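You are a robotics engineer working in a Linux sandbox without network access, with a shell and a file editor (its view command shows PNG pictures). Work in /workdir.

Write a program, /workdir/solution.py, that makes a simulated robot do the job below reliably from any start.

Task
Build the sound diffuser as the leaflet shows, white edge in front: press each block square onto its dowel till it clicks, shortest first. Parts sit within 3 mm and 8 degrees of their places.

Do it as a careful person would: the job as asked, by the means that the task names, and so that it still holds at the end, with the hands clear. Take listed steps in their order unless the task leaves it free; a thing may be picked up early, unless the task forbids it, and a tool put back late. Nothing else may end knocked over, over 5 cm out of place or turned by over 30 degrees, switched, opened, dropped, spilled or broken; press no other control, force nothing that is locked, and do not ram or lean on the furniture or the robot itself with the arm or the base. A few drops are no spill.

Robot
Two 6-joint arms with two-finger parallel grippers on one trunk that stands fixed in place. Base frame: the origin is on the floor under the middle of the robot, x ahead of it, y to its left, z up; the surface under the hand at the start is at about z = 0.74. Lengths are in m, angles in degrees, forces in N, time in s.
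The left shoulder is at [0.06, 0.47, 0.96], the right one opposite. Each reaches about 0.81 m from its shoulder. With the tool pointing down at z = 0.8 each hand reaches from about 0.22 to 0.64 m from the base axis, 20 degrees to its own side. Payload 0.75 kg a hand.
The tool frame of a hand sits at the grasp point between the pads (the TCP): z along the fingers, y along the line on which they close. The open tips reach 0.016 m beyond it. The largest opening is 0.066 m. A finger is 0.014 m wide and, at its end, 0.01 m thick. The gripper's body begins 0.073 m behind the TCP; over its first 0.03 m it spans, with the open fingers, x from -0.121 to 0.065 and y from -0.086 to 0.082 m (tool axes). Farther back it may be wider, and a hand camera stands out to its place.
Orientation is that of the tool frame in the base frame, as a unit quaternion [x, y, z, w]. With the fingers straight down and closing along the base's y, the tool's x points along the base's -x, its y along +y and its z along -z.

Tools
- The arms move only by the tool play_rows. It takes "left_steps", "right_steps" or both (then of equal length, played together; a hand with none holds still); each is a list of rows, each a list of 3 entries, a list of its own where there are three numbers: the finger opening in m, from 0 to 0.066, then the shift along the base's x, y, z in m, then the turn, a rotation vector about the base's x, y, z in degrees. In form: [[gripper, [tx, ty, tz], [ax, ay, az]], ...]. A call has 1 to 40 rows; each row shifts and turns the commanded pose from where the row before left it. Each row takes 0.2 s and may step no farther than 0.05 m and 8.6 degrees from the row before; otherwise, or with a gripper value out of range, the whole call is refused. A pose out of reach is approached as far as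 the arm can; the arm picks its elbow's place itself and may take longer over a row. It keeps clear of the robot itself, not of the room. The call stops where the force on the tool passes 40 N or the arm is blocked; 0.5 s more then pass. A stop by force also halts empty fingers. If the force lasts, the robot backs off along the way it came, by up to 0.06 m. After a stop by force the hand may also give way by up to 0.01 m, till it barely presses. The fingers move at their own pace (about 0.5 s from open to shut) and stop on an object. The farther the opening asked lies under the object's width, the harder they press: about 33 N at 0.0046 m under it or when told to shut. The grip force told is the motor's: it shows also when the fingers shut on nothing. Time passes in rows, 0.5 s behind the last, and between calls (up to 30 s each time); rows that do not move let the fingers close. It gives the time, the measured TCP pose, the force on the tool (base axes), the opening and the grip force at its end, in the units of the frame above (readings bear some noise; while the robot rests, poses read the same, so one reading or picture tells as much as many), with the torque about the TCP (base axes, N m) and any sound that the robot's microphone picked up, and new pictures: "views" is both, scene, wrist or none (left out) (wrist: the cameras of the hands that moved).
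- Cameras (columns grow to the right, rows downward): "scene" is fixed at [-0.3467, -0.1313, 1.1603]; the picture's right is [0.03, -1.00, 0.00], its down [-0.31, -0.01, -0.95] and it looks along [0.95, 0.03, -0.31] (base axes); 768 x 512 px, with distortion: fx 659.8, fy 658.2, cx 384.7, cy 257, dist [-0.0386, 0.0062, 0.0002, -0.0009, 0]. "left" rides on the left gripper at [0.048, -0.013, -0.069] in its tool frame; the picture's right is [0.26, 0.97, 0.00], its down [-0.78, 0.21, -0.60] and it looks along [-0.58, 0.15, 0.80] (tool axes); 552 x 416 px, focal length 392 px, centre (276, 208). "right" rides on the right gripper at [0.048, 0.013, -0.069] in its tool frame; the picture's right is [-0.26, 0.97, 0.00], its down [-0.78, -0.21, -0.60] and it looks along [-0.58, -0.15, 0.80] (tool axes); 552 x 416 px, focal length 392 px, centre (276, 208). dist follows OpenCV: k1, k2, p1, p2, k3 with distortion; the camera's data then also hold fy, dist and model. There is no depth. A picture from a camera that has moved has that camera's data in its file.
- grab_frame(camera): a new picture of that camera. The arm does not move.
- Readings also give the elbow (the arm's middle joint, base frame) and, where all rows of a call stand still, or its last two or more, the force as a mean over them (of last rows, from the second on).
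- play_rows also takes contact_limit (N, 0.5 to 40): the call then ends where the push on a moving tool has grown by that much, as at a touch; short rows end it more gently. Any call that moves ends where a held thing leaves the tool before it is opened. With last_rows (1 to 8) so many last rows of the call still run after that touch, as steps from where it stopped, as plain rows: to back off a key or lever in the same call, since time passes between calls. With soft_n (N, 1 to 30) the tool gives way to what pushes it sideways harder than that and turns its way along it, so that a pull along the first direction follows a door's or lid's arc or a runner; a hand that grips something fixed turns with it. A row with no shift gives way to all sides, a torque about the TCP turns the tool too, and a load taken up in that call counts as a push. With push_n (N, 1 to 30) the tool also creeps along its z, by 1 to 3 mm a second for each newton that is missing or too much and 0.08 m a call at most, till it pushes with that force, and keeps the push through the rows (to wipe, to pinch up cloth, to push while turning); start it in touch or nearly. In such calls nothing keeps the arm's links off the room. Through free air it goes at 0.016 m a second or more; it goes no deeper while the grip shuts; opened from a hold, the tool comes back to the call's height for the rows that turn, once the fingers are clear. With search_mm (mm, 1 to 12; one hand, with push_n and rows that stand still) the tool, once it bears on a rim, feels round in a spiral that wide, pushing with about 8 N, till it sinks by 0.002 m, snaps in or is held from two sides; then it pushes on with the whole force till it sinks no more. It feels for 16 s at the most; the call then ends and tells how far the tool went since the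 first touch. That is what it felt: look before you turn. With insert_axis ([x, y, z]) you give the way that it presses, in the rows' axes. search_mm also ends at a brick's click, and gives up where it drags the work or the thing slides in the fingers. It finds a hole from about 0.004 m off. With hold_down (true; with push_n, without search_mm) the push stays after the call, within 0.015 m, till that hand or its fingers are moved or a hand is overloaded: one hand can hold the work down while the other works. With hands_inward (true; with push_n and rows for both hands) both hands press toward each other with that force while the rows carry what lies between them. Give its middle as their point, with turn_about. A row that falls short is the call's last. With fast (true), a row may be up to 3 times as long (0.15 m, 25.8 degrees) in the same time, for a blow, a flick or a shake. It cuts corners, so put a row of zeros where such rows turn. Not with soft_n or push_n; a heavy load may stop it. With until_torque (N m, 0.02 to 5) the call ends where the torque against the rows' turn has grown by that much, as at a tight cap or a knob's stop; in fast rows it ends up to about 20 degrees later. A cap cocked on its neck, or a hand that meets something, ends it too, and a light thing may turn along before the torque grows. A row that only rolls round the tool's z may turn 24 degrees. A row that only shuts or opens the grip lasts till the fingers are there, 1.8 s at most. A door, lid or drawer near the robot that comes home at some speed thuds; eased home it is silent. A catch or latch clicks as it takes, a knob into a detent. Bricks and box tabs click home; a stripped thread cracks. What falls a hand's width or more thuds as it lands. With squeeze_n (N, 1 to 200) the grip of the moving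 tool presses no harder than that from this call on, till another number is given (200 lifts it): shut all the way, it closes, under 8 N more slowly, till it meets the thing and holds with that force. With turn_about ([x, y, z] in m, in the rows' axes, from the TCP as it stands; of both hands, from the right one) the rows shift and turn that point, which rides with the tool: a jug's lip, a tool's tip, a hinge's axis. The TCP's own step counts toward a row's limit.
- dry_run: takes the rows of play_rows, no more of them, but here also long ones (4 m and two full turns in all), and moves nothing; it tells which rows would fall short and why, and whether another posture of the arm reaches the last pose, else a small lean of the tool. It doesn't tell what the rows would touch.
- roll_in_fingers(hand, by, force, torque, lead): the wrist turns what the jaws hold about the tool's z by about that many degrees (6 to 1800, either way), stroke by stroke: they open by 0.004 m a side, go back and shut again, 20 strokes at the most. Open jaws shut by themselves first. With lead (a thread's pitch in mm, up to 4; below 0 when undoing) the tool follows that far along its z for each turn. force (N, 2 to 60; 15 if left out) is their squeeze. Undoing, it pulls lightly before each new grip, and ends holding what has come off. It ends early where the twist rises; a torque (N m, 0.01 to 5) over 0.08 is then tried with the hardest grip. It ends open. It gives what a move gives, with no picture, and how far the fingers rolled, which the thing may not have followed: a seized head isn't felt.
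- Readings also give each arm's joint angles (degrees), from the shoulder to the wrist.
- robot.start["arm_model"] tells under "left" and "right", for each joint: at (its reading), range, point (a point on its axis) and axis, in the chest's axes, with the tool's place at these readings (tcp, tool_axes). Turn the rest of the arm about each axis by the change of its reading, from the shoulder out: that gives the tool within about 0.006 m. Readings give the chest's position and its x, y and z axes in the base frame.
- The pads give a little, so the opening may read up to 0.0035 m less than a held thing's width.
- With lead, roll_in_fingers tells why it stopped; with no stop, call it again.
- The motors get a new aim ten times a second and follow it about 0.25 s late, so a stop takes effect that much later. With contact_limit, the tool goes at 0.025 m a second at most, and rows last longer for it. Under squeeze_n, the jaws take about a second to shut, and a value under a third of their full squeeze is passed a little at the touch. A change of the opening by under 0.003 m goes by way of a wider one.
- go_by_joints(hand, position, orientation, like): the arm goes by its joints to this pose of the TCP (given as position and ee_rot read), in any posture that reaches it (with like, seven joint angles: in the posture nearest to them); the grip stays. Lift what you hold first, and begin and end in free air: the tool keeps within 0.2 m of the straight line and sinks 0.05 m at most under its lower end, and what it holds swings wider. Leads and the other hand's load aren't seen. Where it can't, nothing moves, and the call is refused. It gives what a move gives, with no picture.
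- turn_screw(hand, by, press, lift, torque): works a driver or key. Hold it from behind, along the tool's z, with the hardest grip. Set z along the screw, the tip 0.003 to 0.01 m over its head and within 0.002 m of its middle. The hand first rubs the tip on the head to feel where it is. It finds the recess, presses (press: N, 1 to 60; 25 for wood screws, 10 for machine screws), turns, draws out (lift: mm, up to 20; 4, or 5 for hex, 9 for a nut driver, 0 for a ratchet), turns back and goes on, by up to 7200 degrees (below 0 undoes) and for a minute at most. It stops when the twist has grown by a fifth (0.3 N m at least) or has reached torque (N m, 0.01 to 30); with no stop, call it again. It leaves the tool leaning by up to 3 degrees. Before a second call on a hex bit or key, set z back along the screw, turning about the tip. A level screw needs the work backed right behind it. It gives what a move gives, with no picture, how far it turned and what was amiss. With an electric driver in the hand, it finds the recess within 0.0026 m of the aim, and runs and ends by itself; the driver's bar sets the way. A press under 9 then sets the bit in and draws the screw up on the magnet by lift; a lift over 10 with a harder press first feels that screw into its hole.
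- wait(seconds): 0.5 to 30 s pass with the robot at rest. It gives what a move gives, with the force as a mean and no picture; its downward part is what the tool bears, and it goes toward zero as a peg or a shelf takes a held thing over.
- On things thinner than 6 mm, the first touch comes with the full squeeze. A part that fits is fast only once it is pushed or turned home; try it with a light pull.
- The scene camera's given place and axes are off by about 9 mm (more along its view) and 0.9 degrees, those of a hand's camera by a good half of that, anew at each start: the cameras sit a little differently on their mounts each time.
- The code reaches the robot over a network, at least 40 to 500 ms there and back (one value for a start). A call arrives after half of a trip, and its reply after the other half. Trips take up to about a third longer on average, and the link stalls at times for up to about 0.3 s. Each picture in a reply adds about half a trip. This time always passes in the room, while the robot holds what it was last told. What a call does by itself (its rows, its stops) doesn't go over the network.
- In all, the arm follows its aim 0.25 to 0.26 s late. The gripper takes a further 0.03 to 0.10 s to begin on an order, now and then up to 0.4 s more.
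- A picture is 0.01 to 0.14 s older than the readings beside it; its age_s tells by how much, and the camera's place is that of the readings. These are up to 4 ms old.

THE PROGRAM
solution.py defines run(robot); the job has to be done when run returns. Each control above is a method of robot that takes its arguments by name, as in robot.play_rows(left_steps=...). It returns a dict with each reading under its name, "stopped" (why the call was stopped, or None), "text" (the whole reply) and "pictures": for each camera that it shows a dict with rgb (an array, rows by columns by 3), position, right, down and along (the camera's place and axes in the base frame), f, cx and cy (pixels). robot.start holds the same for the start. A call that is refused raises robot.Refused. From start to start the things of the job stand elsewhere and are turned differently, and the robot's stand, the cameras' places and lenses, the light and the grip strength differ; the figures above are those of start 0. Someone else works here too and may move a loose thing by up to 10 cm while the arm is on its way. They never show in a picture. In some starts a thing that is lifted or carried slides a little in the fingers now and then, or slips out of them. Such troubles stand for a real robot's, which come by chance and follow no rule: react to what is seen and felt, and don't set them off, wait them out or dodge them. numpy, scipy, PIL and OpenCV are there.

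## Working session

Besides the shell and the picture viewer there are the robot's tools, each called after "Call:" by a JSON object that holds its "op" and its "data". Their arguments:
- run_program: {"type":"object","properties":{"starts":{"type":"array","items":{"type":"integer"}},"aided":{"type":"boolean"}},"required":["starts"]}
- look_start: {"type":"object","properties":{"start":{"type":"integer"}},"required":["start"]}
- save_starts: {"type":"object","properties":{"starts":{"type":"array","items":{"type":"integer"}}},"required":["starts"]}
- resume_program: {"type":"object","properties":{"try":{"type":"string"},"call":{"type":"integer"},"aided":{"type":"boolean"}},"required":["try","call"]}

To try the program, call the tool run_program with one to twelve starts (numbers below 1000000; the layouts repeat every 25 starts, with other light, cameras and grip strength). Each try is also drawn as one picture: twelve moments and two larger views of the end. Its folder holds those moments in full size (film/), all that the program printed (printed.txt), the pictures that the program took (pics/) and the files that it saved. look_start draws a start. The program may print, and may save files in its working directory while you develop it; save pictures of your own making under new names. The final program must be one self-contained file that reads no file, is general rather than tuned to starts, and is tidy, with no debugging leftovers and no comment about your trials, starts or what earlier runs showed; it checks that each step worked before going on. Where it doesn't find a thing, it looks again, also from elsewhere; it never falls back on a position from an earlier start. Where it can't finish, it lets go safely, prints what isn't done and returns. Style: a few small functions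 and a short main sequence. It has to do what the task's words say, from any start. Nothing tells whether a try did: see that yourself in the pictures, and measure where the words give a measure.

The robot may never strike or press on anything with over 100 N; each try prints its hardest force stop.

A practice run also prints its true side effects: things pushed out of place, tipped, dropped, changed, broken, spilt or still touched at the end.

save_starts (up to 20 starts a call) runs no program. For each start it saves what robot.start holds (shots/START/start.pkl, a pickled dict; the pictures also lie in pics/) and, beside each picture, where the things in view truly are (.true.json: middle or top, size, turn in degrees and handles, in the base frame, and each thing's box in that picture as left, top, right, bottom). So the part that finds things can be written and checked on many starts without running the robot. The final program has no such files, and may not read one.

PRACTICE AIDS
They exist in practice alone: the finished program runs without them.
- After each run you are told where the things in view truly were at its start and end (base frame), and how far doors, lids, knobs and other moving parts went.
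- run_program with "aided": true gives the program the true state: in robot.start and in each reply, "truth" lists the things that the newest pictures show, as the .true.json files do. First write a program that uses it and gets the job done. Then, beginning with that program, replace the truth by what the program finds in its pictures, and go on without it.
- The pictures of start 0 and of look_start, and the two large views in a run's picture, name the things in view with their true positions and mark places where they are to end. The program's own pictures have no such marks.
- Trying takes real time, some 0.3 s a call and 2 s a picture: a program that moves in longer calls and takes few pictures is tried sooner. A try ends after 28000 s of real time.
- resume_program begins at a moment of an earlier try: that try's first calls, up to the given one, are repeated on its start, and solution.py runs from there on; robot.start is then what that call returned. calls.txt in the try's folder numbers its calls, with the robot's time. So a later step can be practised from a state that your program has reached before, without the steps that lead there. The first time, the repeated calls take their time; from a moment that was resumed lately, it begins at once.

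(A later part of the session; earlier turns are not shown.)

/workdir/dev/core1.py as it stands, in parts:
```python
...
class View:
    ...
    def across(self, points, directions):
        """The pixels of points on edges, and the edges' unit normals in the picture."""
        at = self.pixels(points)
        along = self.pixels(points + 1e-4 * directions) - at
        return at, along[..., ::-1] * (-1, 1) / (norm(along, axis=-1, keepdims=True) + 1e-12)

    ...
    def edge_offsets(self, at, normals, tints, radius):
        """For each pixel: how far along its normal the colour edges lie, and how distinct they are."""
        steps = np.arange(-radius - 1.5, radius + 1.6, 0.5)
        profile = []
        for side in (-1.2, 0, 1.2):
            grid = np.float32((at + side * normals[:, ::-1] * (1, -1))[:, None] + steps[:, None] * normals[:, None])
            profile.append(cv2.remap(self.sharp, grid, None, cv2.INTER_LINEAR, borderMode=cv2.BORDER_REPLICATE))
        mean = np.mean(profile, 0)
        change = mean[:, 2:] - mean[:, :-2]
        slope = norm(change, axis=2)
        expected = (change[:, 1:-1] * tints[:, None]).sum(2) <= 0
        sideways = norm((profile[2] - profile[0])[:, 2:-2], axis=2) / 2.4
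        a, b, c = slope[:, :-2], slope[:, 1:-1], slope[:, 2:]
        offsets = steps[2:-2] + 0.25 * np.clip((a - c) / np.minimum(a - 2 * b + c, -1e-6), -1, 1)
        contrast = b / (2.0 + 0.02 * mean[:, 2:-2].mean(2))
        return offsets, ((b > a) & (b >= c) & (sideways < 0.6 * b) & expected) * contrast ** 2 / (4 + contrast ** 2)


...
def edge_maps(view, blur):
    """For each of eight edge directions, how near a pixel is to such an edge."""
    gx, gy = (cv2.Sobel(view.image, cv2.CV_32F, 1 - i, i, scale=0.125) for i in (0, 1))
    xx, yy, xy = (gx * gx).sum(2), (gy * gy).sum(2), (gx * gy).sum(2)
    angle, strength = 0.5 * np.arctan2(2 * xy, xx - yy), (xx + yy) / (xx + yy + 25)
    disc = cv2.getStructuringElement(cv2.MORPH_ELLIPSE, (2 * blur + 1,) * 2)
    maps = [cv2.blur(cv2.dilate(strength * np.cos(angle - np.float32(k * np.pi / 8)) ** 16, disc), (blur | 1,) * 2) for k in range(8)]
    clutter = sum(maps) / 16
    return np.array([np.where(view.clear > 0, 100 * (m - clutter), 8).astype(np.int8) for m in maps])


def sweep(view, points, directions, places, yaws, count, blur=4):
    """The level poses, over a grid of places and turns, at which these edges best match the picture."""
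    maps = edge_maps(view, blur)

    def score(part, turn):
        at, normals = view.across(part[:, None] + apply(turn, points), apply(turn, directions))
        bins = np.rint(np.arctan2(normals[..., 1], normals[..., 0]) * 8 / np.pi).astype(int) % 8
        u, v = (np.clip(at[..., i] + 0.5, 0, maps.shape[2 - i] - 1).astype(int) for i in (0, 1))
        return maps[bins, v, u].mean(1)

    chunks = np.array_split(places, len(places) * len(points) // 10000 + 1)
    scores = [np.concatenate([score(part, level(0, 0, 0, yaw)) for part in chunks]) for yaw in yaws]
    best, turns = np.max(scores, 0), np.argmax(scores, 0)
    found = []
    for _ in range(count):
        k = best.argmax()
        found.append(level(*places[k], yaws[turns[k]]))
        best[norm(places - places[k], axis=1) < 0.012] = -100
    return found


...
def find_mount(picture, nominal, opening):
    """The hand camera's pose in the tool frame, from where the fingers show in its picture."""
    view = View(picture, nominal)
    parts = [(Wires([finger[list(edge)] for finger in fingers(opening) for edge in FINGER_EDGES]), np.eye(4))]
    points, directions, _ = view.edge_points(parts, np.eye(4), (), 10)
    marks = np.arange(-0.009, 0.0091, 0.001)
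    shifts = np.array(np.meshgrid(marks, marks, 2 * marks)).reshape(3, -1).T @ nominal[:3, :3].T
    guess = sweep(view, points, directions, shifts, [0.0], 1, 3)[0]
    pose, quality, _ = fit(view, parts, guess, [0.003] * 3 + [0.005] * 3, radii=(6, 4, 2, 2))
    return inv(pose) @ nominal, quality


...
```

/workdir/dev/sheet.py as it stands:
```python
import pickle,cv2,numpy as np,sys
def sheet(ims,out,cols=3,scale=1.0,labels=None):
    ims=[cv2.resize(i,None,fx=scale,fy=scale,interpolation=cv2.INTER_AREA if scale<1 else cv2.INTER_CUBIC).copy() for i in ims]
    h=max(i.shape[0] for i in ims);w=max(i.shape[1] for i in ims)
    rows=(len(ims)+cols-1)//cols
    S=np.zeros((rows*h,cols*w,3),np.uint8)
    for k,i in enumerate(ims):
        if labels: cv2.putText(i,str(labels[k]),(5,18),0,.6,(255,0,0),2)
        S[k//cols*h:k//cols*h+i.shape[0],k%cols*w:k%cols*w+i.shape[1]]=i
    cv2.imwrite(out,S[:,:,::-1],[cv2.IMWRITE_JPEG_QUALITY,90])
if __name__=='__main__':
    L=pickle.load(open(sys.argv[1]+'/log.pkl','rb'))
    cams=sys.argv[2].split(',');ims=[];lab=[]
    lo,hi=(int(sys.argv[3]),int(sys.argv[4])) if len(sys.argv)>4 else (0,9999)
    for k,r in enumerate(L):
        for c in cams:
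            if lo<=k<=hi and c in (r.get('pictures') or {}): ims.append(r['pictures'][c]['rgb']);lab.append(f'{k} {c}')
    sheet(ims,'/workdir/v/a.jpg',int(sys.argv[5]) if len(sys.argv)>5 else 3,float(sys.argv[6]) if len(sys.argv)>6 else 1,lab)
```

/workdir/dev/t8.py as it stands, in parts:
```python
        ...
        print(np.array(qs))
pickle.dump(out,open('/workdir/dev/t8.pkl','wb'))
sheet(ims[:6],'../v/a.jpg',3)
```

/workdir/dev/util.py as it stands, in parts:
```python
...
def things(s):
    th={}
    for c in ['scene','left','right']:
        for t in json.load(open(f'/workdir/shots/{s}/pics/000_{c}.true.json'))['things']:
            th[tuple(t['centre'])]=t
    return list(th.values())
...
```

View /workdir/v/a.jpg

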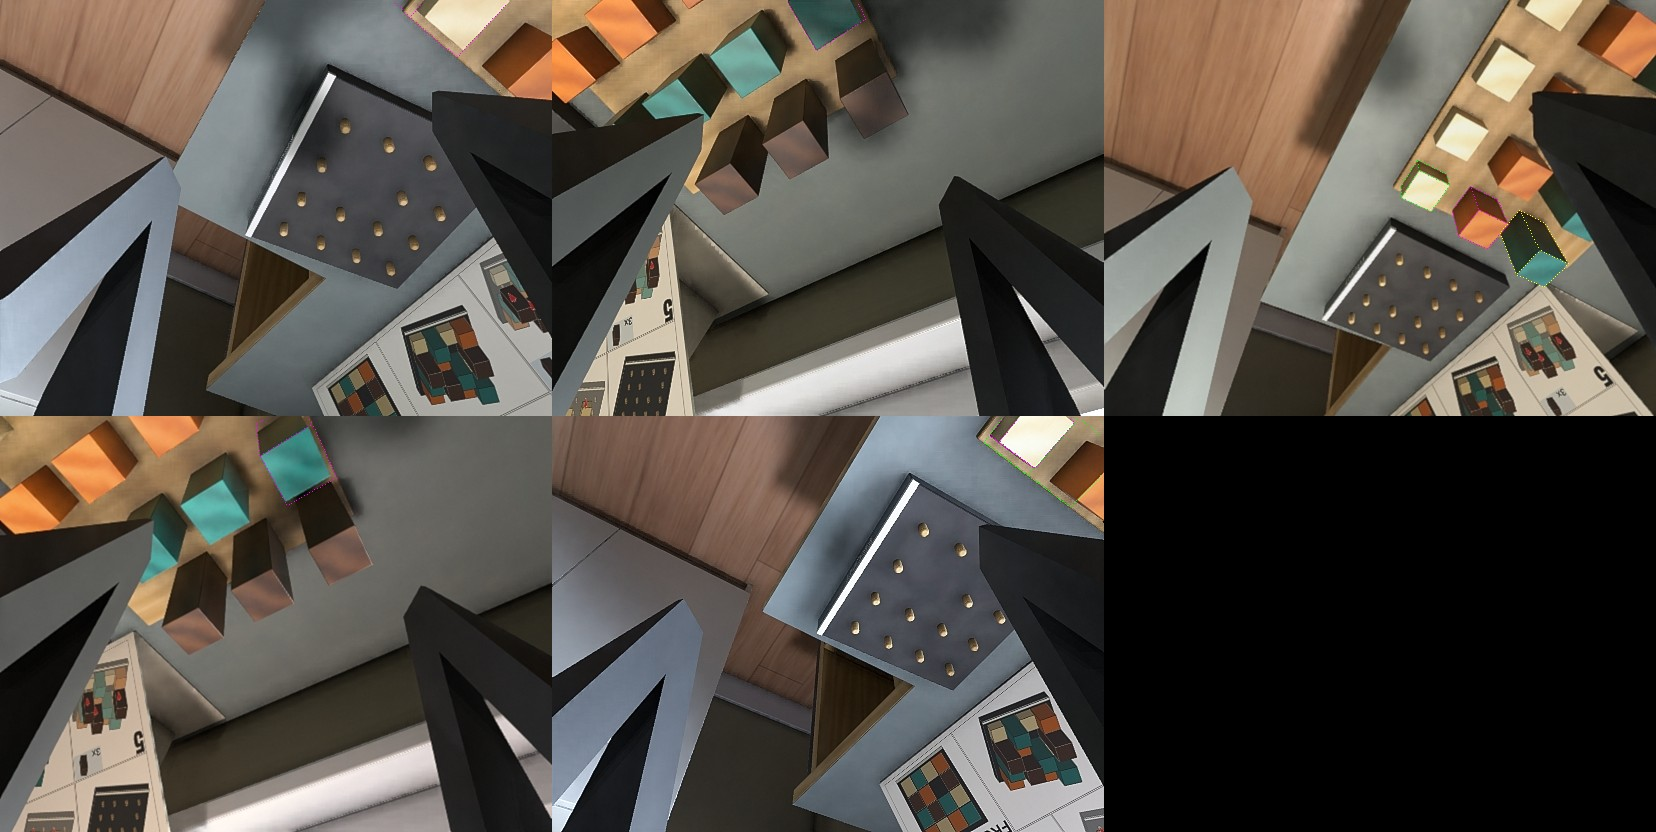

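```bash
mkdir -p /workdir/src; cd /workdir/src; cat > a_shapes.py <<'E'
"""Builds the sound diffuser: each block is pressed onto its dowel as the leaflet shows, shortest first.

Things are found by fitting their edges to the hand cameras' pictures, and the same fits measure each arm's
errors. The arm nearer to the base builds; the other one passes it the blocks that it can't reach.
"""
from collections import namedtuple
from itertools import product

import cv2
import numpy as np
from scipy.optimize import least_squares
from scipy.spatial.transform import Rotation

inv, norm, rad = np.linalg.inv, np.linalg.norm, np.radians

# The leaflet's view from above, with the white edge at the bottom.
LEAFLET = """tall  low   short low
             short tall  long  tall
             long  -     low   long
             low   short tall  short"""
PLAN = {(row, column): kind for row, line in enumerate(LEAFLET.splitlines())
        for column, kind in enumerate(line.split()) if kind != "-"}
HEIGHT = {"short": 0.025, "low": 0.05, "tall": 0.075, "long": 0.1}
REDNESS = {"short": (-0.15, 0.43), "low": (0.3, 3), "tall": (-3, -0.12), "long": (-0.15, 0.46)}  # log(red / green)
SIDE, PITCH, PLATE, DOWEL = 0.038, 0.04, 0.028, 0.014
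TABLE, TRAY_TOP, TRAY_HALF = 0.74, 0.749, 0.129
OPEN, GAPE, AJAR = 0.066, 0.056, 0.046
HERE, DOWN = np.eye(4), np.array([0, 0, -1, 0, 0, 0.0])


class Mishap(Exception):
    """A step didn't work."""


# Poses

def frame(place=(0, 0, 0), turn=np.eye(3)):
    pose = np.eye(4)
    pose[:3, :3], pose[:3, 3] = turn, place
    return pose


def twist(x):
    return frame(x[:3], cv2.Rodrigues(np.array(x[3:], float))[0])


def untwist(pose):
    return np.r_[pose[:3, 3], Rotation.from_matrix(pose[:3, :3]).as_rotvec()]


def level(x, y, z, yaw=0.0):
    return twist([x, y, z, 0, 0, yaw])


def raised(pose, by):
    return level(0, 0, by) @ pose


def heading(pose):
    return np.arctan2(pose[1, 0], pose[0, 0])


def wrapped(angle, period=2 * np.pi):
    return (angle + period / 2) % period - period / 2


def apply(pose, points):
    return np.asarray(points) @ pose[:3, :3].T + pose[:3, 3]


def gap(goal, pose):
    """The shift and the turn, in the robot's axes, that lead from a pose to a goal."""
    return np.r_[goal[:3, 3] - pose[:3, 3], untwist(goal @ inv(pose))[3:]]


def moved(pose, way):
    return frame(pose[:3, 3] + way[:3], twist(way)[:3, :3] @ pose[:3, :3])


def hand_pose(place, bearing, lean=0.0):
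    """Fingers down, the camera looking along the bearing, the tips leant that way too."""
    return level(*place, bearing) @ twist([0, 0, 0, 0, np.pi - lean, 0])


def seat(cell):
    return level((cell[1] - 1.5) * PITCH, (1.5 - cell[0]) * PITCH, PLATE)


# Shapes. A thing is a list of parts, each a shape with its pose.

class Solid:
    """A convex stack of rings. One with a tint shows only its silhouette, and has more of it than its background."""

    def __init__(self, rings, tint=(0, 0, 0)):
        n = len(rings[0])
        self.corners, self.tint = np.vstack(rings), tint
        faces = [list(range(n))[::-1], [len(self.corners) - n + i for i in range(n)]]
        faces += [[k + i, k + (i + 1) % n, k + n + (i + 1) % n, k + n + i]
                  for k in range(0, len(self.corners) - n, n) for i in range(n)]
        a, b, c = (self.corners[[face[i] for face in faces]] for i in range(3))
        self.normals = np.cross(b - a, c - b)
        self.normals /= norm(self.normals, axis=1)[:, None]
        self.offsets = (self.normals * a).sum(1)
        owner = {(face[i - 1], face[i]): k for k, face in enumerate(faces) for i in range(len(face))}
        self.edges = np.array([(i, j, k, owner[j, i]) for (i, j), k in owner.items() if i < j])

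    def outline(self, eye):
        """The ends of the edges that show from the eye."""
        left, right = (self.normals @ eye > self.offsets)[self.edges[:, 2:]].T
        creases = left & right & (not any(self.tint))
        return self.corners[np.vstack([self.edges[left & ~right | creases, :2], self.edges[right & ~left, 1::-1]])]

    def hides(self, eye, points):
        rate = (points - eye) @ self.normals.T
        reach = (self.offsets - 2e-4 - self.normals @ eye) / np.where(rate == 0, 1e-12, rate)
        return np.where(rate < 0, reach, 0).max(1) < np.where(rate >= 0, reach, 1).min(1).clip(max=1)


class Wires:
    """Bare edges, for a thing that is always seen from the same side."""
    tint = (0, 0, 0)

    def __init__(self, ends):
        self.ends = np.array(ends)

    def outline(self, eye):
        return self.ends

    def hides(self, eye, points):
        return np.zeros(len(points), bool)


def box(x, y, z, tint=(0, 0, 0)):
    return Solid([[(x[0], y[0], h), (x[1], y[0], h), (x[1], y[1], h), (x[0], y[1], h)] for h in z], tint)


def ring(radius, z):
    around = np.linspace(0, 2 * np.pi, 16, endpoint=False)
    return np.c_[radius * np.cos(around), radius * np.sin(around), np.full(16, z)]


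BLOCK = {kind: box((-SIDE / 2, SIDE / 2), (-SIDE / 2, SIDE / 2), (0, height)) for kind, height in HEIGHT.items()}
PEG = Solid([ring(0.004, 0), ring(0.004, DOWEL - 0.002), ring(0.0026, DOWEL)], (1, 0, -1))
BOARD = box((-0.089, 0.089), (-0.089, 0.089), (0, PLATE))
WHITE_EDGE = box((-0.09, 0.09), (-0.091, -0.0838), (0.0265, 0.0283), (1, 1, 1))
TRAY = box((-TRAY_HALF, TRAY_HALF), (-TRAY_HALF, TRAY_HALF), (0, TRAY_TOP - TABLE))
FINGER = np.array([(8.8, 0, 17.5), (-1.6, 0, 17.5), (19.8, 5.8, -40), (-21.7, 5.8, -40), (20, 27.7, -40),
                   (2.2, 1.8, -0.3), (10.1, 5.8, -40), (-12.1, 5.8, -40)]) / 1000
FINGER_EDGES = [[0, 1], [0, 2], [1, 3], [0, 4], [5, 6], [5, 7]]


def base_parts(built):
    return [(BOARD, HERE), (WHITE_EDGE, HERE)] + [(BLOCK[kind] if cell in built else PEG, seat(cell))
                                                  for cell, kind in PLAN.items()]


def placed(parts, pose):
    return [(shape, pose @ at) for shape, at in parts]


def fingers(opening):
    return [(FINGER + (0, opening / 2, 0)) * (1, side, 1) for side in (-1, 1)]


def hand_points(opening):
    """Points on the fingers and the gripper's body, in the tool frame."""
    points = list(product(np.linspace(-0.121, 0.065, 8), np.linspace(-0.086, 0.086, 8), (-0.073, -0.11)))
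    for back, across, out, side in product(np.linspace(0, 0.09, 13), (-1, 0, 1), (0, 0.5, 1), (-1, 1)):
        width, thickness = 0.007 + 0.25 * back, max(0.01, 0.004 + 0.42 * back)
        points.append((0.002 + across * width, side * (opening / 2 + out * thickness), 0.0175 - back))
    return np.array(points)


class Ground:
    """The height of what stands on the bench."""

    def __init__(self, parts, floor):
        rows = []
        for shape, pose in parts:
            corners = apply(pose, shape.corners)
            (x, y), (length, width), angle = cv2.minAreaRect(np.float32(corners[:, :2]))
            rows.append((x, y, np.cos(rad(angle)), np.sin(rad(angle)), length / 2, width / 2, corners[:, 2].max()))
        self.columns, self.floor = np.reshape(rows, (-1, 7)).T, floor

    def headroom(self, points, margin):
        x, y, cos, sin, length, width, top = self.columns
        dx, dy = points[:, :1] - x, points[:, 1:2] - y
        over = (abs(dx * cos + dy * sin) < length + margin) & (abs(dy * cos - dx * sin) < width + margin)
        return (points[:, 2] - (over * top).max(1, initial=self.floor)).min()
E
cat > b_vision.py <<'E'
# Seeing

Fit = namedtuple("Fit", "pose quality count information")


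class View:
    """A picture with its camera's pose, and a mask of where the fingers don't cover it."""

    def __init__(self, picture, pose):
        self.f, self.centre = picture["f"], np.array([picture["cx"], picture["cy"]]) - 0.5
        self.rgb, self.pose = np.ascontiguousarray(picture["rgb"]), pose
        self.image = cv2.GaussianBlur(np.float32(self.rgb), (0, 0), 0.7)
        self.clear = np.zeros(self.rgb.shape[:2], np.uint8)
        self.clear[3:-3, 3:-3] = 1

    def mask_fingers(self, tool, opening):
        for finger in fingers(opening):
            tip, back = finger[[0, 1, 0]], finger[[2, 3, 4]]
            corners = self.pixels(apply(tool, np.vstack([tip, tip + 1.3 * (back - tip)])))
            hull = cv2.convexHull(np.int32(np.clip(corners, -5000, 5000)))
            cv2.fillConvexPoly(self.clear, hull, 0)
            cv2.polylines(self.clear, [hull], True, 0, 7)

    def pixels(self, points):
        seen = (points - self.pose[:3, 3]) @ self.pose[:3, :3]
        return seen[..., :2] / np.maximum(seen[..., 2:], 1e-3) * self.f + self.centre

    def indices(self, pixels):
        return tuple(np.clip(pixels[..., 1 - i] + 0.5, 0, self.clear.shape[i] - 1).astype(int) for i in (0, 1))

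    def shows(self, points, others=()):
        seen = self.clear[self.indices(self.pixels(points))] > 0
        for shape, pose in others:
            seen[seen] = ~shape.hides(apply(inv(pose), self.pose[:3, 3]), apply(inv(pose), points[seen]))
        return seen

    def colours(self, points):
        return self.image[self.indices(self.pixels(points))] + 5

    def across(self, points, directions):
        """The pixels of points on edges, and the edges' unit normals in the picture."""
        at = self.pixels(points)
        along = self.pixels(points + 1e-4 * directions) - at
        return at, along[..., ::-1] * (-1, 1) / (norm(along, axis=-1, keepdims=True) + 1e-12)

    def edge_points(self, parts, pose, spacing):
        """Points on the edges that a thing turns to the camera, with their directions and tints, in its own frame."""
        eye = apply(inv(pose), self.pose[:3, 3])
        ends = [apply(at, shape.outline(apply(inv(at), eye))) for shape, at in parts]
        owner = np.repeat(np.arange(len(parts)), [len(e) for e in ends])
        ends = np.vstack(ends)
        span = norm(np.diff(self.pixels(apply(pose, ends)), axis=1)[:, 0], axis=1)
        marks = np.r_[0, np.cumsum(np.minimum(span, 1000))]
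        share = np.interp(np.arange(spacing / 2, marks[-1], spacing), marks, np.arange(len(marks)))
        index = np.minimum(share.astype(int), len(ends) - 1)
        directions = (ends[:, 1] - ends[:, 0])[index]
        points = ends[index, 0] + directions * (share - index)[:, None]
        keep = np.ones(len(points), bool)
        for k, (shape, at) in enumerate(parts):
            test = keep & (owner[index] != k)
            keep[test] = ~shape.hides(apply(inv(at), eye), apply(inv(at), points[test]))
        tints = np.array([shape.tint for shape, _ in parts])[owner[index]]
        return points[keep], (directions / norm(directions, axis=1)[:, None])[keep], tints[keep]

    def edge_offsets(self, at, normals, tints, radius):
        """For each pixel: how far along its normal the colour edges lie, and how distinct they are."""
        steps = np.arange(-radius - 1.5, radius + 1.6, 0.5)
        profile = []
        for side in (-1.2, 0, 1.2):
            grid = np.float32((at + side * normals[:, ::-1] * (1, -1))[:, None] + steps[:, None] * normals[:, None])
            profile.append(cv2.remap(self.image, grid, None, cv2.INTER_LINEAR, borderMode=cv2.BORDER_REPLICATE))
        mean = np.mean(profile, 0)
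        change = mean[:, 2:] - mean[:, :-2]
        slope = norm(change, axis=2)
        expected = (change[:, 1:-1] * tints[:, None]).sum(2) <= 0
        sideways = norm((profile[2] - profile[0])[:, 2:-2], axis=2) / 2.4
        a, b, c = slope[:, :-2], slope[:, 1:-1], slope[:, 2:]
        offsets = steps[2:-2] + 0.25 * np.clip((a - c) / np.minimum(a - 2 * b + c, -1e-6), -1, 1)
        contrast = b / (2.0 + 0.02 * mean[:, 2:-2].mean(2))
        return offsets, ((b > a) & (b >= c) & (sideways < 0.6 * b) & expected) * contrast ** 2 / (4 + contrast ** 2)

    def edge_maps(self, blur):
        """For each of eight edge directions, how near a pixel is to such an edge."""
        xx = yy = xy = 0
        for channel in cv2.split(self.image):
            gx, gy = (cv2.Sobel(np.sqrt(channel + 8), cv2.CV_32F, 1 - i, i, scale=2) for i in (0, 1))
            xx, yy, xy = xx + gx * gx, yy + gy * gy, xy + gx * gy
        angle, strength = 0.5 * np.arctan2(2 * xy, xx - yy), (xx + yy) / (xx + yy + 25)
        disc = cv2.getStructuringElement(cv2.MORPH_ELLIPSE, (2 * blur + 1,) * 2)
        maps = [cv2.blur(cv2.dilate(strength * abs(np.cos(angle - k * np.pi / 8)) ** 16, disc), (blur | 1,) * 2)
                for k in range(8)]
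        clutter = sum(maps) / 16
        return np.array([np.where(self.clear > 0, 100 * (m - clutter), 8).astype(np.int8) for m in maps])


def fit(view, parts, guess, spread, others=(), radii=(10, 6, 4, 2, 2)):
    """Fits a thing's edges to the picture, about a guess of that spread. The quality is the share of edges found."""
    pose, prior = guess, np.diag(1 / np.square(spread))
    for radius in radii:
        edges = view.edge_points(parts, pose, 3 if radius < 4 else 5)
        seen = view.shows(apply(pose, edges[0]), others)
        if seen.sum() < 12:
            return Fit(guess, 0.0, 0, np.zeros((6, 6)))
        points, directions, tints = (part[seen] for part in edges)
        start, normals = view.across(apply(pose, points), directions @ pose[:3, :3].T)
        offsets, strength = view.edge_offsets(start, normals, tints, radius)

        def shift(trial):
            return ((view.pixels(apply(trial, points)) - start) * normals).sum(1)

        slopes = np.array([shift(pose @ twist(1e-5 * axis)) for axis in np.eye(6)]).T / 1e-5
        for width in radius * np.array([0.6, 0.5, 0.4, 0.3, 0.25]):
            gaps = offsets - shift(pose)[:, None]
            belief = strength * np.exp(-0.5 * np.minimum((gaps / width) ** 2, 50))
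            belief /= belief.sum(1, keepdims=True) + 0.15
            scale = 1 / (6 * max(width, 0.5) ** 2)
            information = scale * (slopes.T * belief.sum(1)) @ slopes
            pull = scale * slopes.T @ (belief * gaps).sum(1) - prior @ untwist(inv(guess) @ pose)
            pose = pose @ twist(np.linalg.solve(information + prior, pull))
    found = np.minimum(1, 2 * strength * (abs(offsets - shift(pose)[:, None]) < 1)).max(1)
    return Fit(pose, found.mean(), len(points), information)


def sweep(view, maps, points, directions, places, yaws, count):
    """The level poses, over a grid of places and turns, at which these edges best match the picture."""
    def score(part, turn):
        at, normals = view.across(part[:, None] + apply(turn, points), apply(turn, directions))
        bins = np.rint(np.arctan2(normals[..., 1], normals[..., 0]) * 8 / np.pi).astype(int) % 8
        return maps[(bins, *view.indices(at))].mean(1)

    chunks = np.array_split(places, len(places) * len(points) // 4000 + 1)
    scores = [np.concatenate([score(part, level(0, 0, 0, yaw)) for part in chunks]) for yaw in yaws]
    best, turns = np.max(scores, 0), np.argmax(scores, 0)
    found = []
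    while len(found) < count and best.max(initial=0) > 0:
        k = best.argmax()
        found.append((best[k], level(*places[k], yaws[turns[k]])))
        best[norm(places - places[k], axis=1) < 0.013] = 0
    return found


def grid_around(centre, reach, step):
    marks = np.arange(-reach, reach + 1e-6, step)
    return np.array([(x, y, 0) for x in marks for y in marks if np.hypot(x, y) <= reach]) + centre


def locate(view, parts, near, reach, swing, others=()):
    """Searches for a large thing within a reach and a swing (in degrees) of a pose."""
    points, directions, _ = view.edge_points(parts, near, 5)
    some = np.linspace(0, len(points) - 1, 120).astype(int)
    step, blur = (0.005, 4) if reach < 0.08 else (0.008, 6)
    places, yaws = grid_around(near[:3, 3], reach, step), heading(near) + rad(np.arange(-swing, swing + 1, blur - 1))
    guesses = sweep(view, view.edge_maps(blur), points[some], directions[some], places, yaws, blur)
    fits = [fit(view, parts, guess, [0.01] * 3 + [0.05] * 3, others, (14, 10, 6, 4, 2, 2)) for _, guess in guesses]
    return max(fits + [Fit(near, 0.0, 0, None)], key=lambda found: found.quality * min(found.count, 200))


def find_mount(picture, nominal, opening):
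    """The hand camera's pose in the tool frame, from where the fingers show in its picture."""
    view = View(picture, nominal)
    parts = [(Wires([finger[edge] for finger in fingers(opening) for edge in FINGER_EDGES]), HERE)]
    points, directions, _ = view.edge_points(parts, HERE, 10)
    seen, marks = view.shows(points), np.arange(-0.009, 0.0091, 0.001)
    shifts = np.array(list(product(marks, marks, 2 * marks))) @ nominal[:3, :3].T
    _, guess = sweep(view, view.edge_maps(3), points[seen], directions[seen], shifts, [0.0], 1)[0]
    return inv(fit(view, parts, guess, [0.003] * 3 + [0.005] * 3, radii=(6, 4, 2, 2)).pose) @ nominal


def has_colour(view, kind, pose, others=()):
    """Whether the most strongly coloured of the faces in view has the colour of this kind of block."""
    shape, half = BLOCK[kind], np.array([SIDE, SIDE, HEIGHT[kind]]) / 2
    sight, redness = apply(inv(pose), view.pose[:3, 3]) - half * (0, 0, 1), []
    for normal in shape.normals[shape.normals @ sight > 0.25 * norm(sight)]:
        patch = np.array(list(product((-0.6, 0, 0.6), repeat=3))) * (1 - abs(normal)) + normal
        points = apply(pose, half * (patch + (0, 0, 1)))
        colours = view.colours(points[view.shows(points, others)])
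        if len(colours) > 8:
            redness.append(np.log(np.median(colours[:, 0] / colours[:, 1])))
    return bool(redness) and REDNESS[kind][0] < max(redness, key=lambda r: abs(r - 0.1)) < REDNESS[kind][1]


def top_edges(kind, posture):
    """Points on the edges of a block's upper face and their directions, the block's footprint being at the origin."""
    corners = apply(posture, BLOCK[kind].corners)
    x, y, z = corners.max(0)
    starts = np.array([(-x, -y, z), (x, -y, z), (x, y, z), (-x, y, z)])
    sides = np.roll(starts, -1, 0) - starts
    points = np.vstack([starts + share * sides for share in (0.12, 0.37, 0.63, 0.88)])
    return points, np.tile(sides / norm(sides, axis=1)[:, None], (4, 1))


def spot_blocks(view, kinds, near, reach, others):
    """The blocks of these kinds that the picture shows within reach of a place, each as a kind and a pose."""
    maps, guesses, found = view.edge_maps(3), [], []
    step = np.clip(norm(near - view.pose[:3, 3]) / 90, 0.002, 0.004)
    for kind in kinds:
        points, directions = top_edges(kind, HERE)
        places = grid_around(np.r_[near[:2], TRAY_TOP - 0.002], reach, step)
        places = places[view.shows(places + points.mean(0), others)]
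        guesses += [(score, kind, pose) for score, pose
                    in sweep(view, maps, points, directions, places, rad(np.arange(0, 90, 6)), 12) if score > 30]
    for _, kind, guess in sorted(guesses, key=lambda guess: -guess[0]):
        known = others + [(BLOCK[other], pose) for other, pose in found]
        top = apply(guess, top_edges(kind, HERE)[0])
        if view.shows(top, known).mean() > 0.8 and has_colour(view, kind, guess, known):
            block = fit(view, [(BLOCK[kind], HERE)], guess, [0.005] * 3 + [0.01, 0.01, 0.1], known, (8, 5, 3, 2, 2))
            crowded = any(norm(block.pose[:2, 3] - pose[:2, 3]) < 0.9 * SIDE for _, pose in found)
            if block.quality > 0.72 and abs(block.pose[2, 3] - TRAY_TOP + 0.004) < 0.014 and not crowded:
                found.append((kind, block.pose))
    return found
E
cat > c_arm.py <<'E'
# Moving

JOINTS = [0, 1, 3, 4, 5, 6]
PLAY = rad([0.22, 0.8, 0.36, 0.03, 0.03, 0.1])  # how far friction holds each joint behind its command
ERROR_SPREAD = np.r_[rad([1, 0.8, 0.8, 2, 1.5, 2.5]), [0.001] * 3, [0.005] * 3]
LINK, HAND, STRETCH = 0.303, 0.2, 0.585


class Arm:
    """One arm, moved and read in true poses: its joints' offsets and its camera's mount are measured."""

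    def __init__(self, robot, side):
        self.robot, self.side, self.reply = robot, side, robot.start
        model, chest = robot.start["arm_model"][side], np.array(robot.start["chest position"])
        self.zero, self.points = rad(model["at"])[JOINTS], np.array(model["point"])[JOINTS] + chest
        self.axes = np.array([axis / norm(axis) for axis in np.array(model["axis"])[JOINTS]])
        self.home = frame(model["tcp"] + chest, Rotation.from_matrix(np.transpose(model["tool_axes"])).as_matrix())
        self.shoulder, self.errors, self.calibrated = self.points[1], np.zeros(12), False
        self.lag, self.grip, self.load, self.held, self.clicked = np.zeros(6), OPEN, None, None, False
        self.angles = self.read_angles()
        picture = robot.start["pictures"][side]
        axes = Rotation.from_matrix(np.transpose([picture[name] for name in ("right", "down", "along")]))
        nominal = inv(self.tool()) @ frame(picture["position"], axes.as_matrix())
        self.mount = find_mount(picture, nominal, self.reading("gripper_width"))

    def forward(self, angles):
        """The tool's pose at these joint angles, and its Jacobian."""
        pose, axes, points = HERE, [], []
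        for angle, point, axis in zip(angles - self.zero, self.points, self.axes):
            axes.append(pose[:3, :3] @ axis)
            points.append(apply(pose, point))
            turn = cv2.Rodrigues(axis * angle)[0]
            pose = pose @ frame(point - turn @ point, turn)
        pose = pose @ self.home
        return pose, np.hstack([np.cross(axes, pose[:3, 3] - np.array(points)), axes]).T

    def inverse(self, goal, angles):
        for _ in range(40):
            pose, jacobian = self.forward(angles)
            step = np.linalg.solve(jacobian.T @ jacobian + 1e-5 * np.eye(6), jacobian.T @ gap(goal, pose))
            angles = angles + step / max(1, abs(step).max() / 0.3)
            if abs(step).max() < 1e-4:
                break
        return angles

    def reading(self, name):
        return self.reply[f"{self.side}_{name}"]

    def read_angles(self):
        read = frame(self.reading("position"), Rotation.from_quat(self.reading("ee_rot")).as_matrix())
        return self.inverse(read, rad(self.reading("joint angles"))[JOINTS])

    def tool(self, angles=None, errors=None):
        angles, errors = self.angles if angles is None else angles, self.errors if errors is None else errors
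        return self.forward(angles + errors[:6])[0] @ twist(errors[6:])

    def wrist(self, pose):
        """From the shoulder to the wrist."""
        return pose[:3, 3] - HAND * pose[:3, 2] - self.shoulder

    def azimuth(self, pose):
        return np.arctan2(*self.wrist(pose)[1::-1])

    def roll(self, pose):
        """How far the camera looks to the left of the line from the shoulder."""
        return wrapped(np.arctan2(-pose[0, 1], pose[1, 1]) - self.azimuth(pose))

    def reaches(self, pose):
        wrist = self.wrist(pose)
        if not 0.25 < norm(wrist) < STRETCH or norm((wrist + self.shoulder)[:2]) < 0.2:
            return False
        slope = np.arcsin(wrist[2] / norm(wrist)) - np.arccos(norm(wrist) / (2 * LINK))
        forearm = np.r_[np.cos(slope) * wrist[:2] / norm(wrist[:2]), np.sin(slope)]
        return rad(18) < np.arccos(forearm @ pose[:3, 2]) < rad(120) and abs(self.roll(pose)) < rad(140)

    def drawn_in(self, pose):
        """The pose, shifted level toward the shoulder as far as is needed to reach it."""
        wrist = self.wrist(pose)
        share = np.sqrt(max((STRETCH + 0.007) ** 2 - wrist[2] ** 2, 0)) / norm(wrist[:2])
        return level(*wrist[:2] * min(share - 1, 0), 0) @ pose

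    def play(self, steps, **options):
        rows = [[self.grip, step[:3].tolist(), np.degrees(step[3:]).tolist()] for step in steps]
        self.reply = self.robot.play_rows(**{f"{self.side}_steps": rows}, **options)
        self.angles = self.read_angles()
        self.clicked |= any(sound in str(self.reply.get("heard")) for sound in ("snap", "click"))
        if self.load and abs(self.reading("gripper_width") - SIDE) > 0.006:
            self.load = None
            raise Mishap("the block is not in the fingers")
        if self.reply["stopped"]:
            self.lag = np.zeros(6)
            raise Mishap(self.reply["stopped"])

    def follow(self, poses, pace=0.03, rest=0, **options):
        """Moves through the poses. A joint that turns back is first led across its play."""
        angles, steps = self.angles, []
        aim = self.forward(angles + self.lag)[0]
        for pose in poses:
            goal = self.drawn_in(pose) @ inv(twist(self.errors[6:]))
            start, angles = angles, self.inverse(goal, angles + self.errors[:6]) - self.errors[:6]
            lag = np.where(abs(angles - start) > rad(0.08), np.sign(angles - start) * PLAY, self.lag)
            for stop in [start, angles] if not steps and (lag != self.lag).any() else [angles]:
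                last, aim = aim, self.forward(stop + lag)[0]
                way = gap(aim, last)
                count = int(max(norm(way[:3]) / (0.03 if stop is start else pace), norm(way[3:]) / rad(7.5))) + 1
                steps += [way / count] * count
            self.lag = lag
        steps += [np.zeros(6)] * rest
        while len(steps) > 40:
            self.play(steps[:35])
            steps = steps[35:]
        self.play(steps, **options)

    def set_grip(self, opening):
        self.grip = opening
        self.play([np.zeros(6)] * 3)

    def view(self):
        if self.side not in (self.reply.get("pictures") or {}):
            self.play([np.zeros(6)], views="wrist")
        view = View(self.reply["pictures"][self.side], self.tool() @ self.mount)
        view.mask_fingers(self.tool(), self.reading("gripper_width"))
        return view

    def carried(self):
        return [(BLOCK[self.load], self.tool() @ self.held)] if self.load else []

    def outer_points(self):
        points = hand_points(max(self.grip, self.reading("gripper_width")))
        if self.load:
            corners = BLOCK[self.load].corners
            points = np.vstack([points, apply(self.held, (corners + corners[:, None]).reshape(-1, 3) / 2)])
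        return points

    def travel(self, goal, ground, clearance=0.018, **options):
        """Goes over what stands in the way, to the goal or as near above it as is clear."""
        start, goal, points = self.tool(), self.drawn_in(goal), self.outer_points()
        swing = self.roll(goal) - self.roll(start) + self.azimuth(goal) - self.azimuth(start)
        way = gap(moved(goal, np.r_[0, 0, 0, 0, 0, -swing]), start)
        count = int(max(norm(way[:3]) / 0.025, (norm(way[3:]) + abs(swing)) / rad(7))) + 2
        poses = [self.drawn_in(moved(moved(start, share * way), np.r_[0, 0, 0, 0, 0, share * swing]))
                 for share in np.linspace(0, 1, count)]
        line = np.array([pose[2, 3] for pose in poses])
        least = line + [clearance - ground.headroom(apply(pose, points), 0.014) for pose in poses]
        spread = np.max([least, np.r_[least[1:], 0], np.r_[0, least[:-1]]], 0)
        hump = np.minimum(np.maximum.accumulate(spread), np.maximum.accumulate(spread[::-1])[::-1])
        path = [raised(pose, max(lift, 0)) for pose, lift in zip(poses, hump - line)]
        path = path[:1] * 2 * int(hump[0] > line[0]) + path[1:] + [raised(goal, max(least[-1] - line[-1], 0))]
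        self.follow(path, rest=1, **options)
        if norm(gap(self.drawn_in(path[-1]), self.tool())[:3]) > 0.03:
            raise Mishap(f"the {self.side} arm fell short")

    def calibrate(self, sightings, target, freedom):
        """Fits the errors to sightings (joint angles, fit in the tool frame) of a level thing. Gives its pose."""
        floor = np.diag(np.square([0.0005] * 3 + [0.003] * 3))
        weights = [np.linalg.cholesky(inv(inv(seen.information + np.eye(6)) + floor)).T for _, seen in sightings]
        spread = np.r_[ERROR_SPREAD, freedom, freedom, 0.0005, 4 * freedom]

        def misfit(x):
            back = inv(target @ level(*(x * spread)[12:]))
            return np.concatenate([x] + [weight @ untwist(back @ self.tool(angles, (x * spread)[:12]) @ seen.pose)
                                         for (angles, seen), weight in zip(sightings, weights)])

        start = np.r_[self.errors / ERROR_SPREAD, np.zeros(4)]
        x = least_squares(misfit, start, loss="soft_l1", f_scale=2, ftol=1e-4, max_nfev=20).x * spread
        self.errors = x[:12]
        return target @ level(*x[12:])
E
cat > /workdir/dev/lib.py <<'E'
import sys,glob,pickle,json,time,os
sys.path.insert(0,'/workdir/dev')
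from sheet import sheet
def source(): return '\n\n'.join(open(f).read() for f in sorted(glob.glob('/workdir/src/[a-y]_*.py')))
exec(compile(source(),'all_src','exec'))
np.set_printoptions(precision=2,suppress=True,linewidth=200)
def things(s):
    th={}
    for c in ['scene','left','right']:
        for t in json.load(open(f'/workdir/shots/{s}/pics/000_{c}.true.json'))['things']: th[tuple(t['centre'])]=t
    return list(th.values())
def truth(s):
    T=things(s);b=[t for t in T if 'base' in t['name']][0]
    return level(*b['centre'][:2],TABLE,rad(b['yaw'])),[(t['name'].split()[0],level(*t['centre'][:2],TRAY_TOP,rad(t['yaw']))) for t in T if t['name'].split()[0] in HEIGHT]
class Rb:
    def __init__(s,n): s.start=pickle.load(open(f'/workdir/shots/{n}/start.pkl','rb'))
def overlay(view,items,scale=1,colors=[(255,0,255),(0,255,0),(255,255,0)]):
    im=cv2.resize(view.rgb,None,fx=scale,fy=scale,interpolation=cv2.INTER_CUBIC)
    for k,it in enumerate(items):
        parts,pose=it[:2];others=it[2] if len(it)>2 else ()
        P=apply(pose,view.edge_points(parts,pose,3)[0]);P=P[view.shows(P,others)]
        for u in view.pixels(P): im[int((u[1]+.5)*scale),int((u[0]+.5)*scale)]=colors[k%len(colors)]
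    return im
E
cd /workdir; cat > dev/t_glob.py <<'E'
from lib import *
for s in range(40):
    B,bl=truth(s);A=Arm(Rb(s),'right');v=A.view();t0=time.time()
    c=v.pose[:3,3]+v.pose[:3,2]*(TABLE-v.pose[2,3])/v.pose[2,2]
    f=locate(v,base_parts(()),level(*c,rad(-70)),.2,50)
    e=untwist(inv(B)@f.pose)
    print(s,'q %.2f'%f.quality,f.count,'err %.0f %.1f'%(norm(e[:3])*1000,np.degrees(norm(e[3:]))),'off %.2f'%norm(c-B[:3,3]),'%.1fs'%(time.time()-t0),end=' | ' if s%3<2 else '\n')
E
python dev/t_glob.py
```

```text
0 q 0.90 543 err 13 3.3 off 0.08 1.7s | 1 q 0.88 455 err 9 1.6 off 0.07 1.5s | 2 q 0.89 542 err 5 3.4 off 0.04 1.6s
3 q 0.92 544 err 12 1.7 off 0.07 1.5s | 4 q 0.87 431 err 14 3.0 off 0.09 1.8s | 5 q 0.87 494 err 17 2.9 off 0.10 1.6s
6 q 0.80 549 err 19 6.4 off 0.09 1.5s | 7 q 0.91 573 err 22 3.3 off 0.04 1.7s | 8 q 0.83 436 err 17 3.1 off 0.14 1.6s
9 q 0.86 504 err 8 2.8 off 0.06 1.4s | 10 q 0.93 549 err 9 3.4 off 0.05 1.5s | 11 q 0.89 441 err 27 4.1 off 0.11 1.5s
12 q 0.87 502 err 8 1.6 off 0.06 1.4s | 13 q 0.89 555 err 21 3.3 off 0.04 1.7s | 14 q 0.92 469 err 15 2.7 off 0.07 1.4s
15 q 0.88 506 err 19 4.6 off 0.07 1.5s | 16 q 0.88 384 err 50 6.0 off 0.13 1.4s | 17 q 0.91 468 err 21 3.8 off 0.11 1.5s
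18 q 0.94 476 err 11 2.0 off 0.11 1.5s | 19 q 0.94 607 err 22 3.3 off 0.09 1.6s | 20 q 0.78 451 err 20 5.2 off 0.04 1.5s
21 q 0.87 434 err 29 4.2 off 0.13 1.4s | 22 q 0.81 526 err 12 1.5 off 0.06 1.4s | 23 q 0.90 536 err 22 3.0 off 0.09 1.6s
24 q 0.74 630 err 26 7.8 off 0.07 1.6s | 25 q 0.90 493 err 14 3.4 off 0.05 1.7s | 26 q 0.90 491 err 12 1.5 off 0.06 1.4s
27 q 0.93 549 err 5 3.5 off 0.05 1.5s | 28 q 0.92 475 err 11 1.8 off 0.10 1.3s | 29 q 0.82 442 err 15 3.0 off 0.09 1.6s
30 q 0.90 548 err 11 2.7 off 0.09 1.6s | 31 q 0.78 619 err 21 6.4 off 0.08 1.5s | 32 q 0.90 558 err 21 3.0 off 0.02 1.7s
33 q 0.80 502 err 13 3.2 off 0.11 1.7s | 34 q 0.90 543 err 5 2.7 off 0.08 1.5s | 35 q 0.87 470 err 14 3.2 off 0.01 1.7s
36 q 0.80 428 err 25 3.7 off 0.09 1.2s | 37 q 0.91 494 err 9 1.8 off 0.08 1.5s | 38 q 0.90 504 err 23 3.4 off 0.09 1.4s
39 q 0.91 428 err 15 2.7 off 0.10 1.2s | 
```

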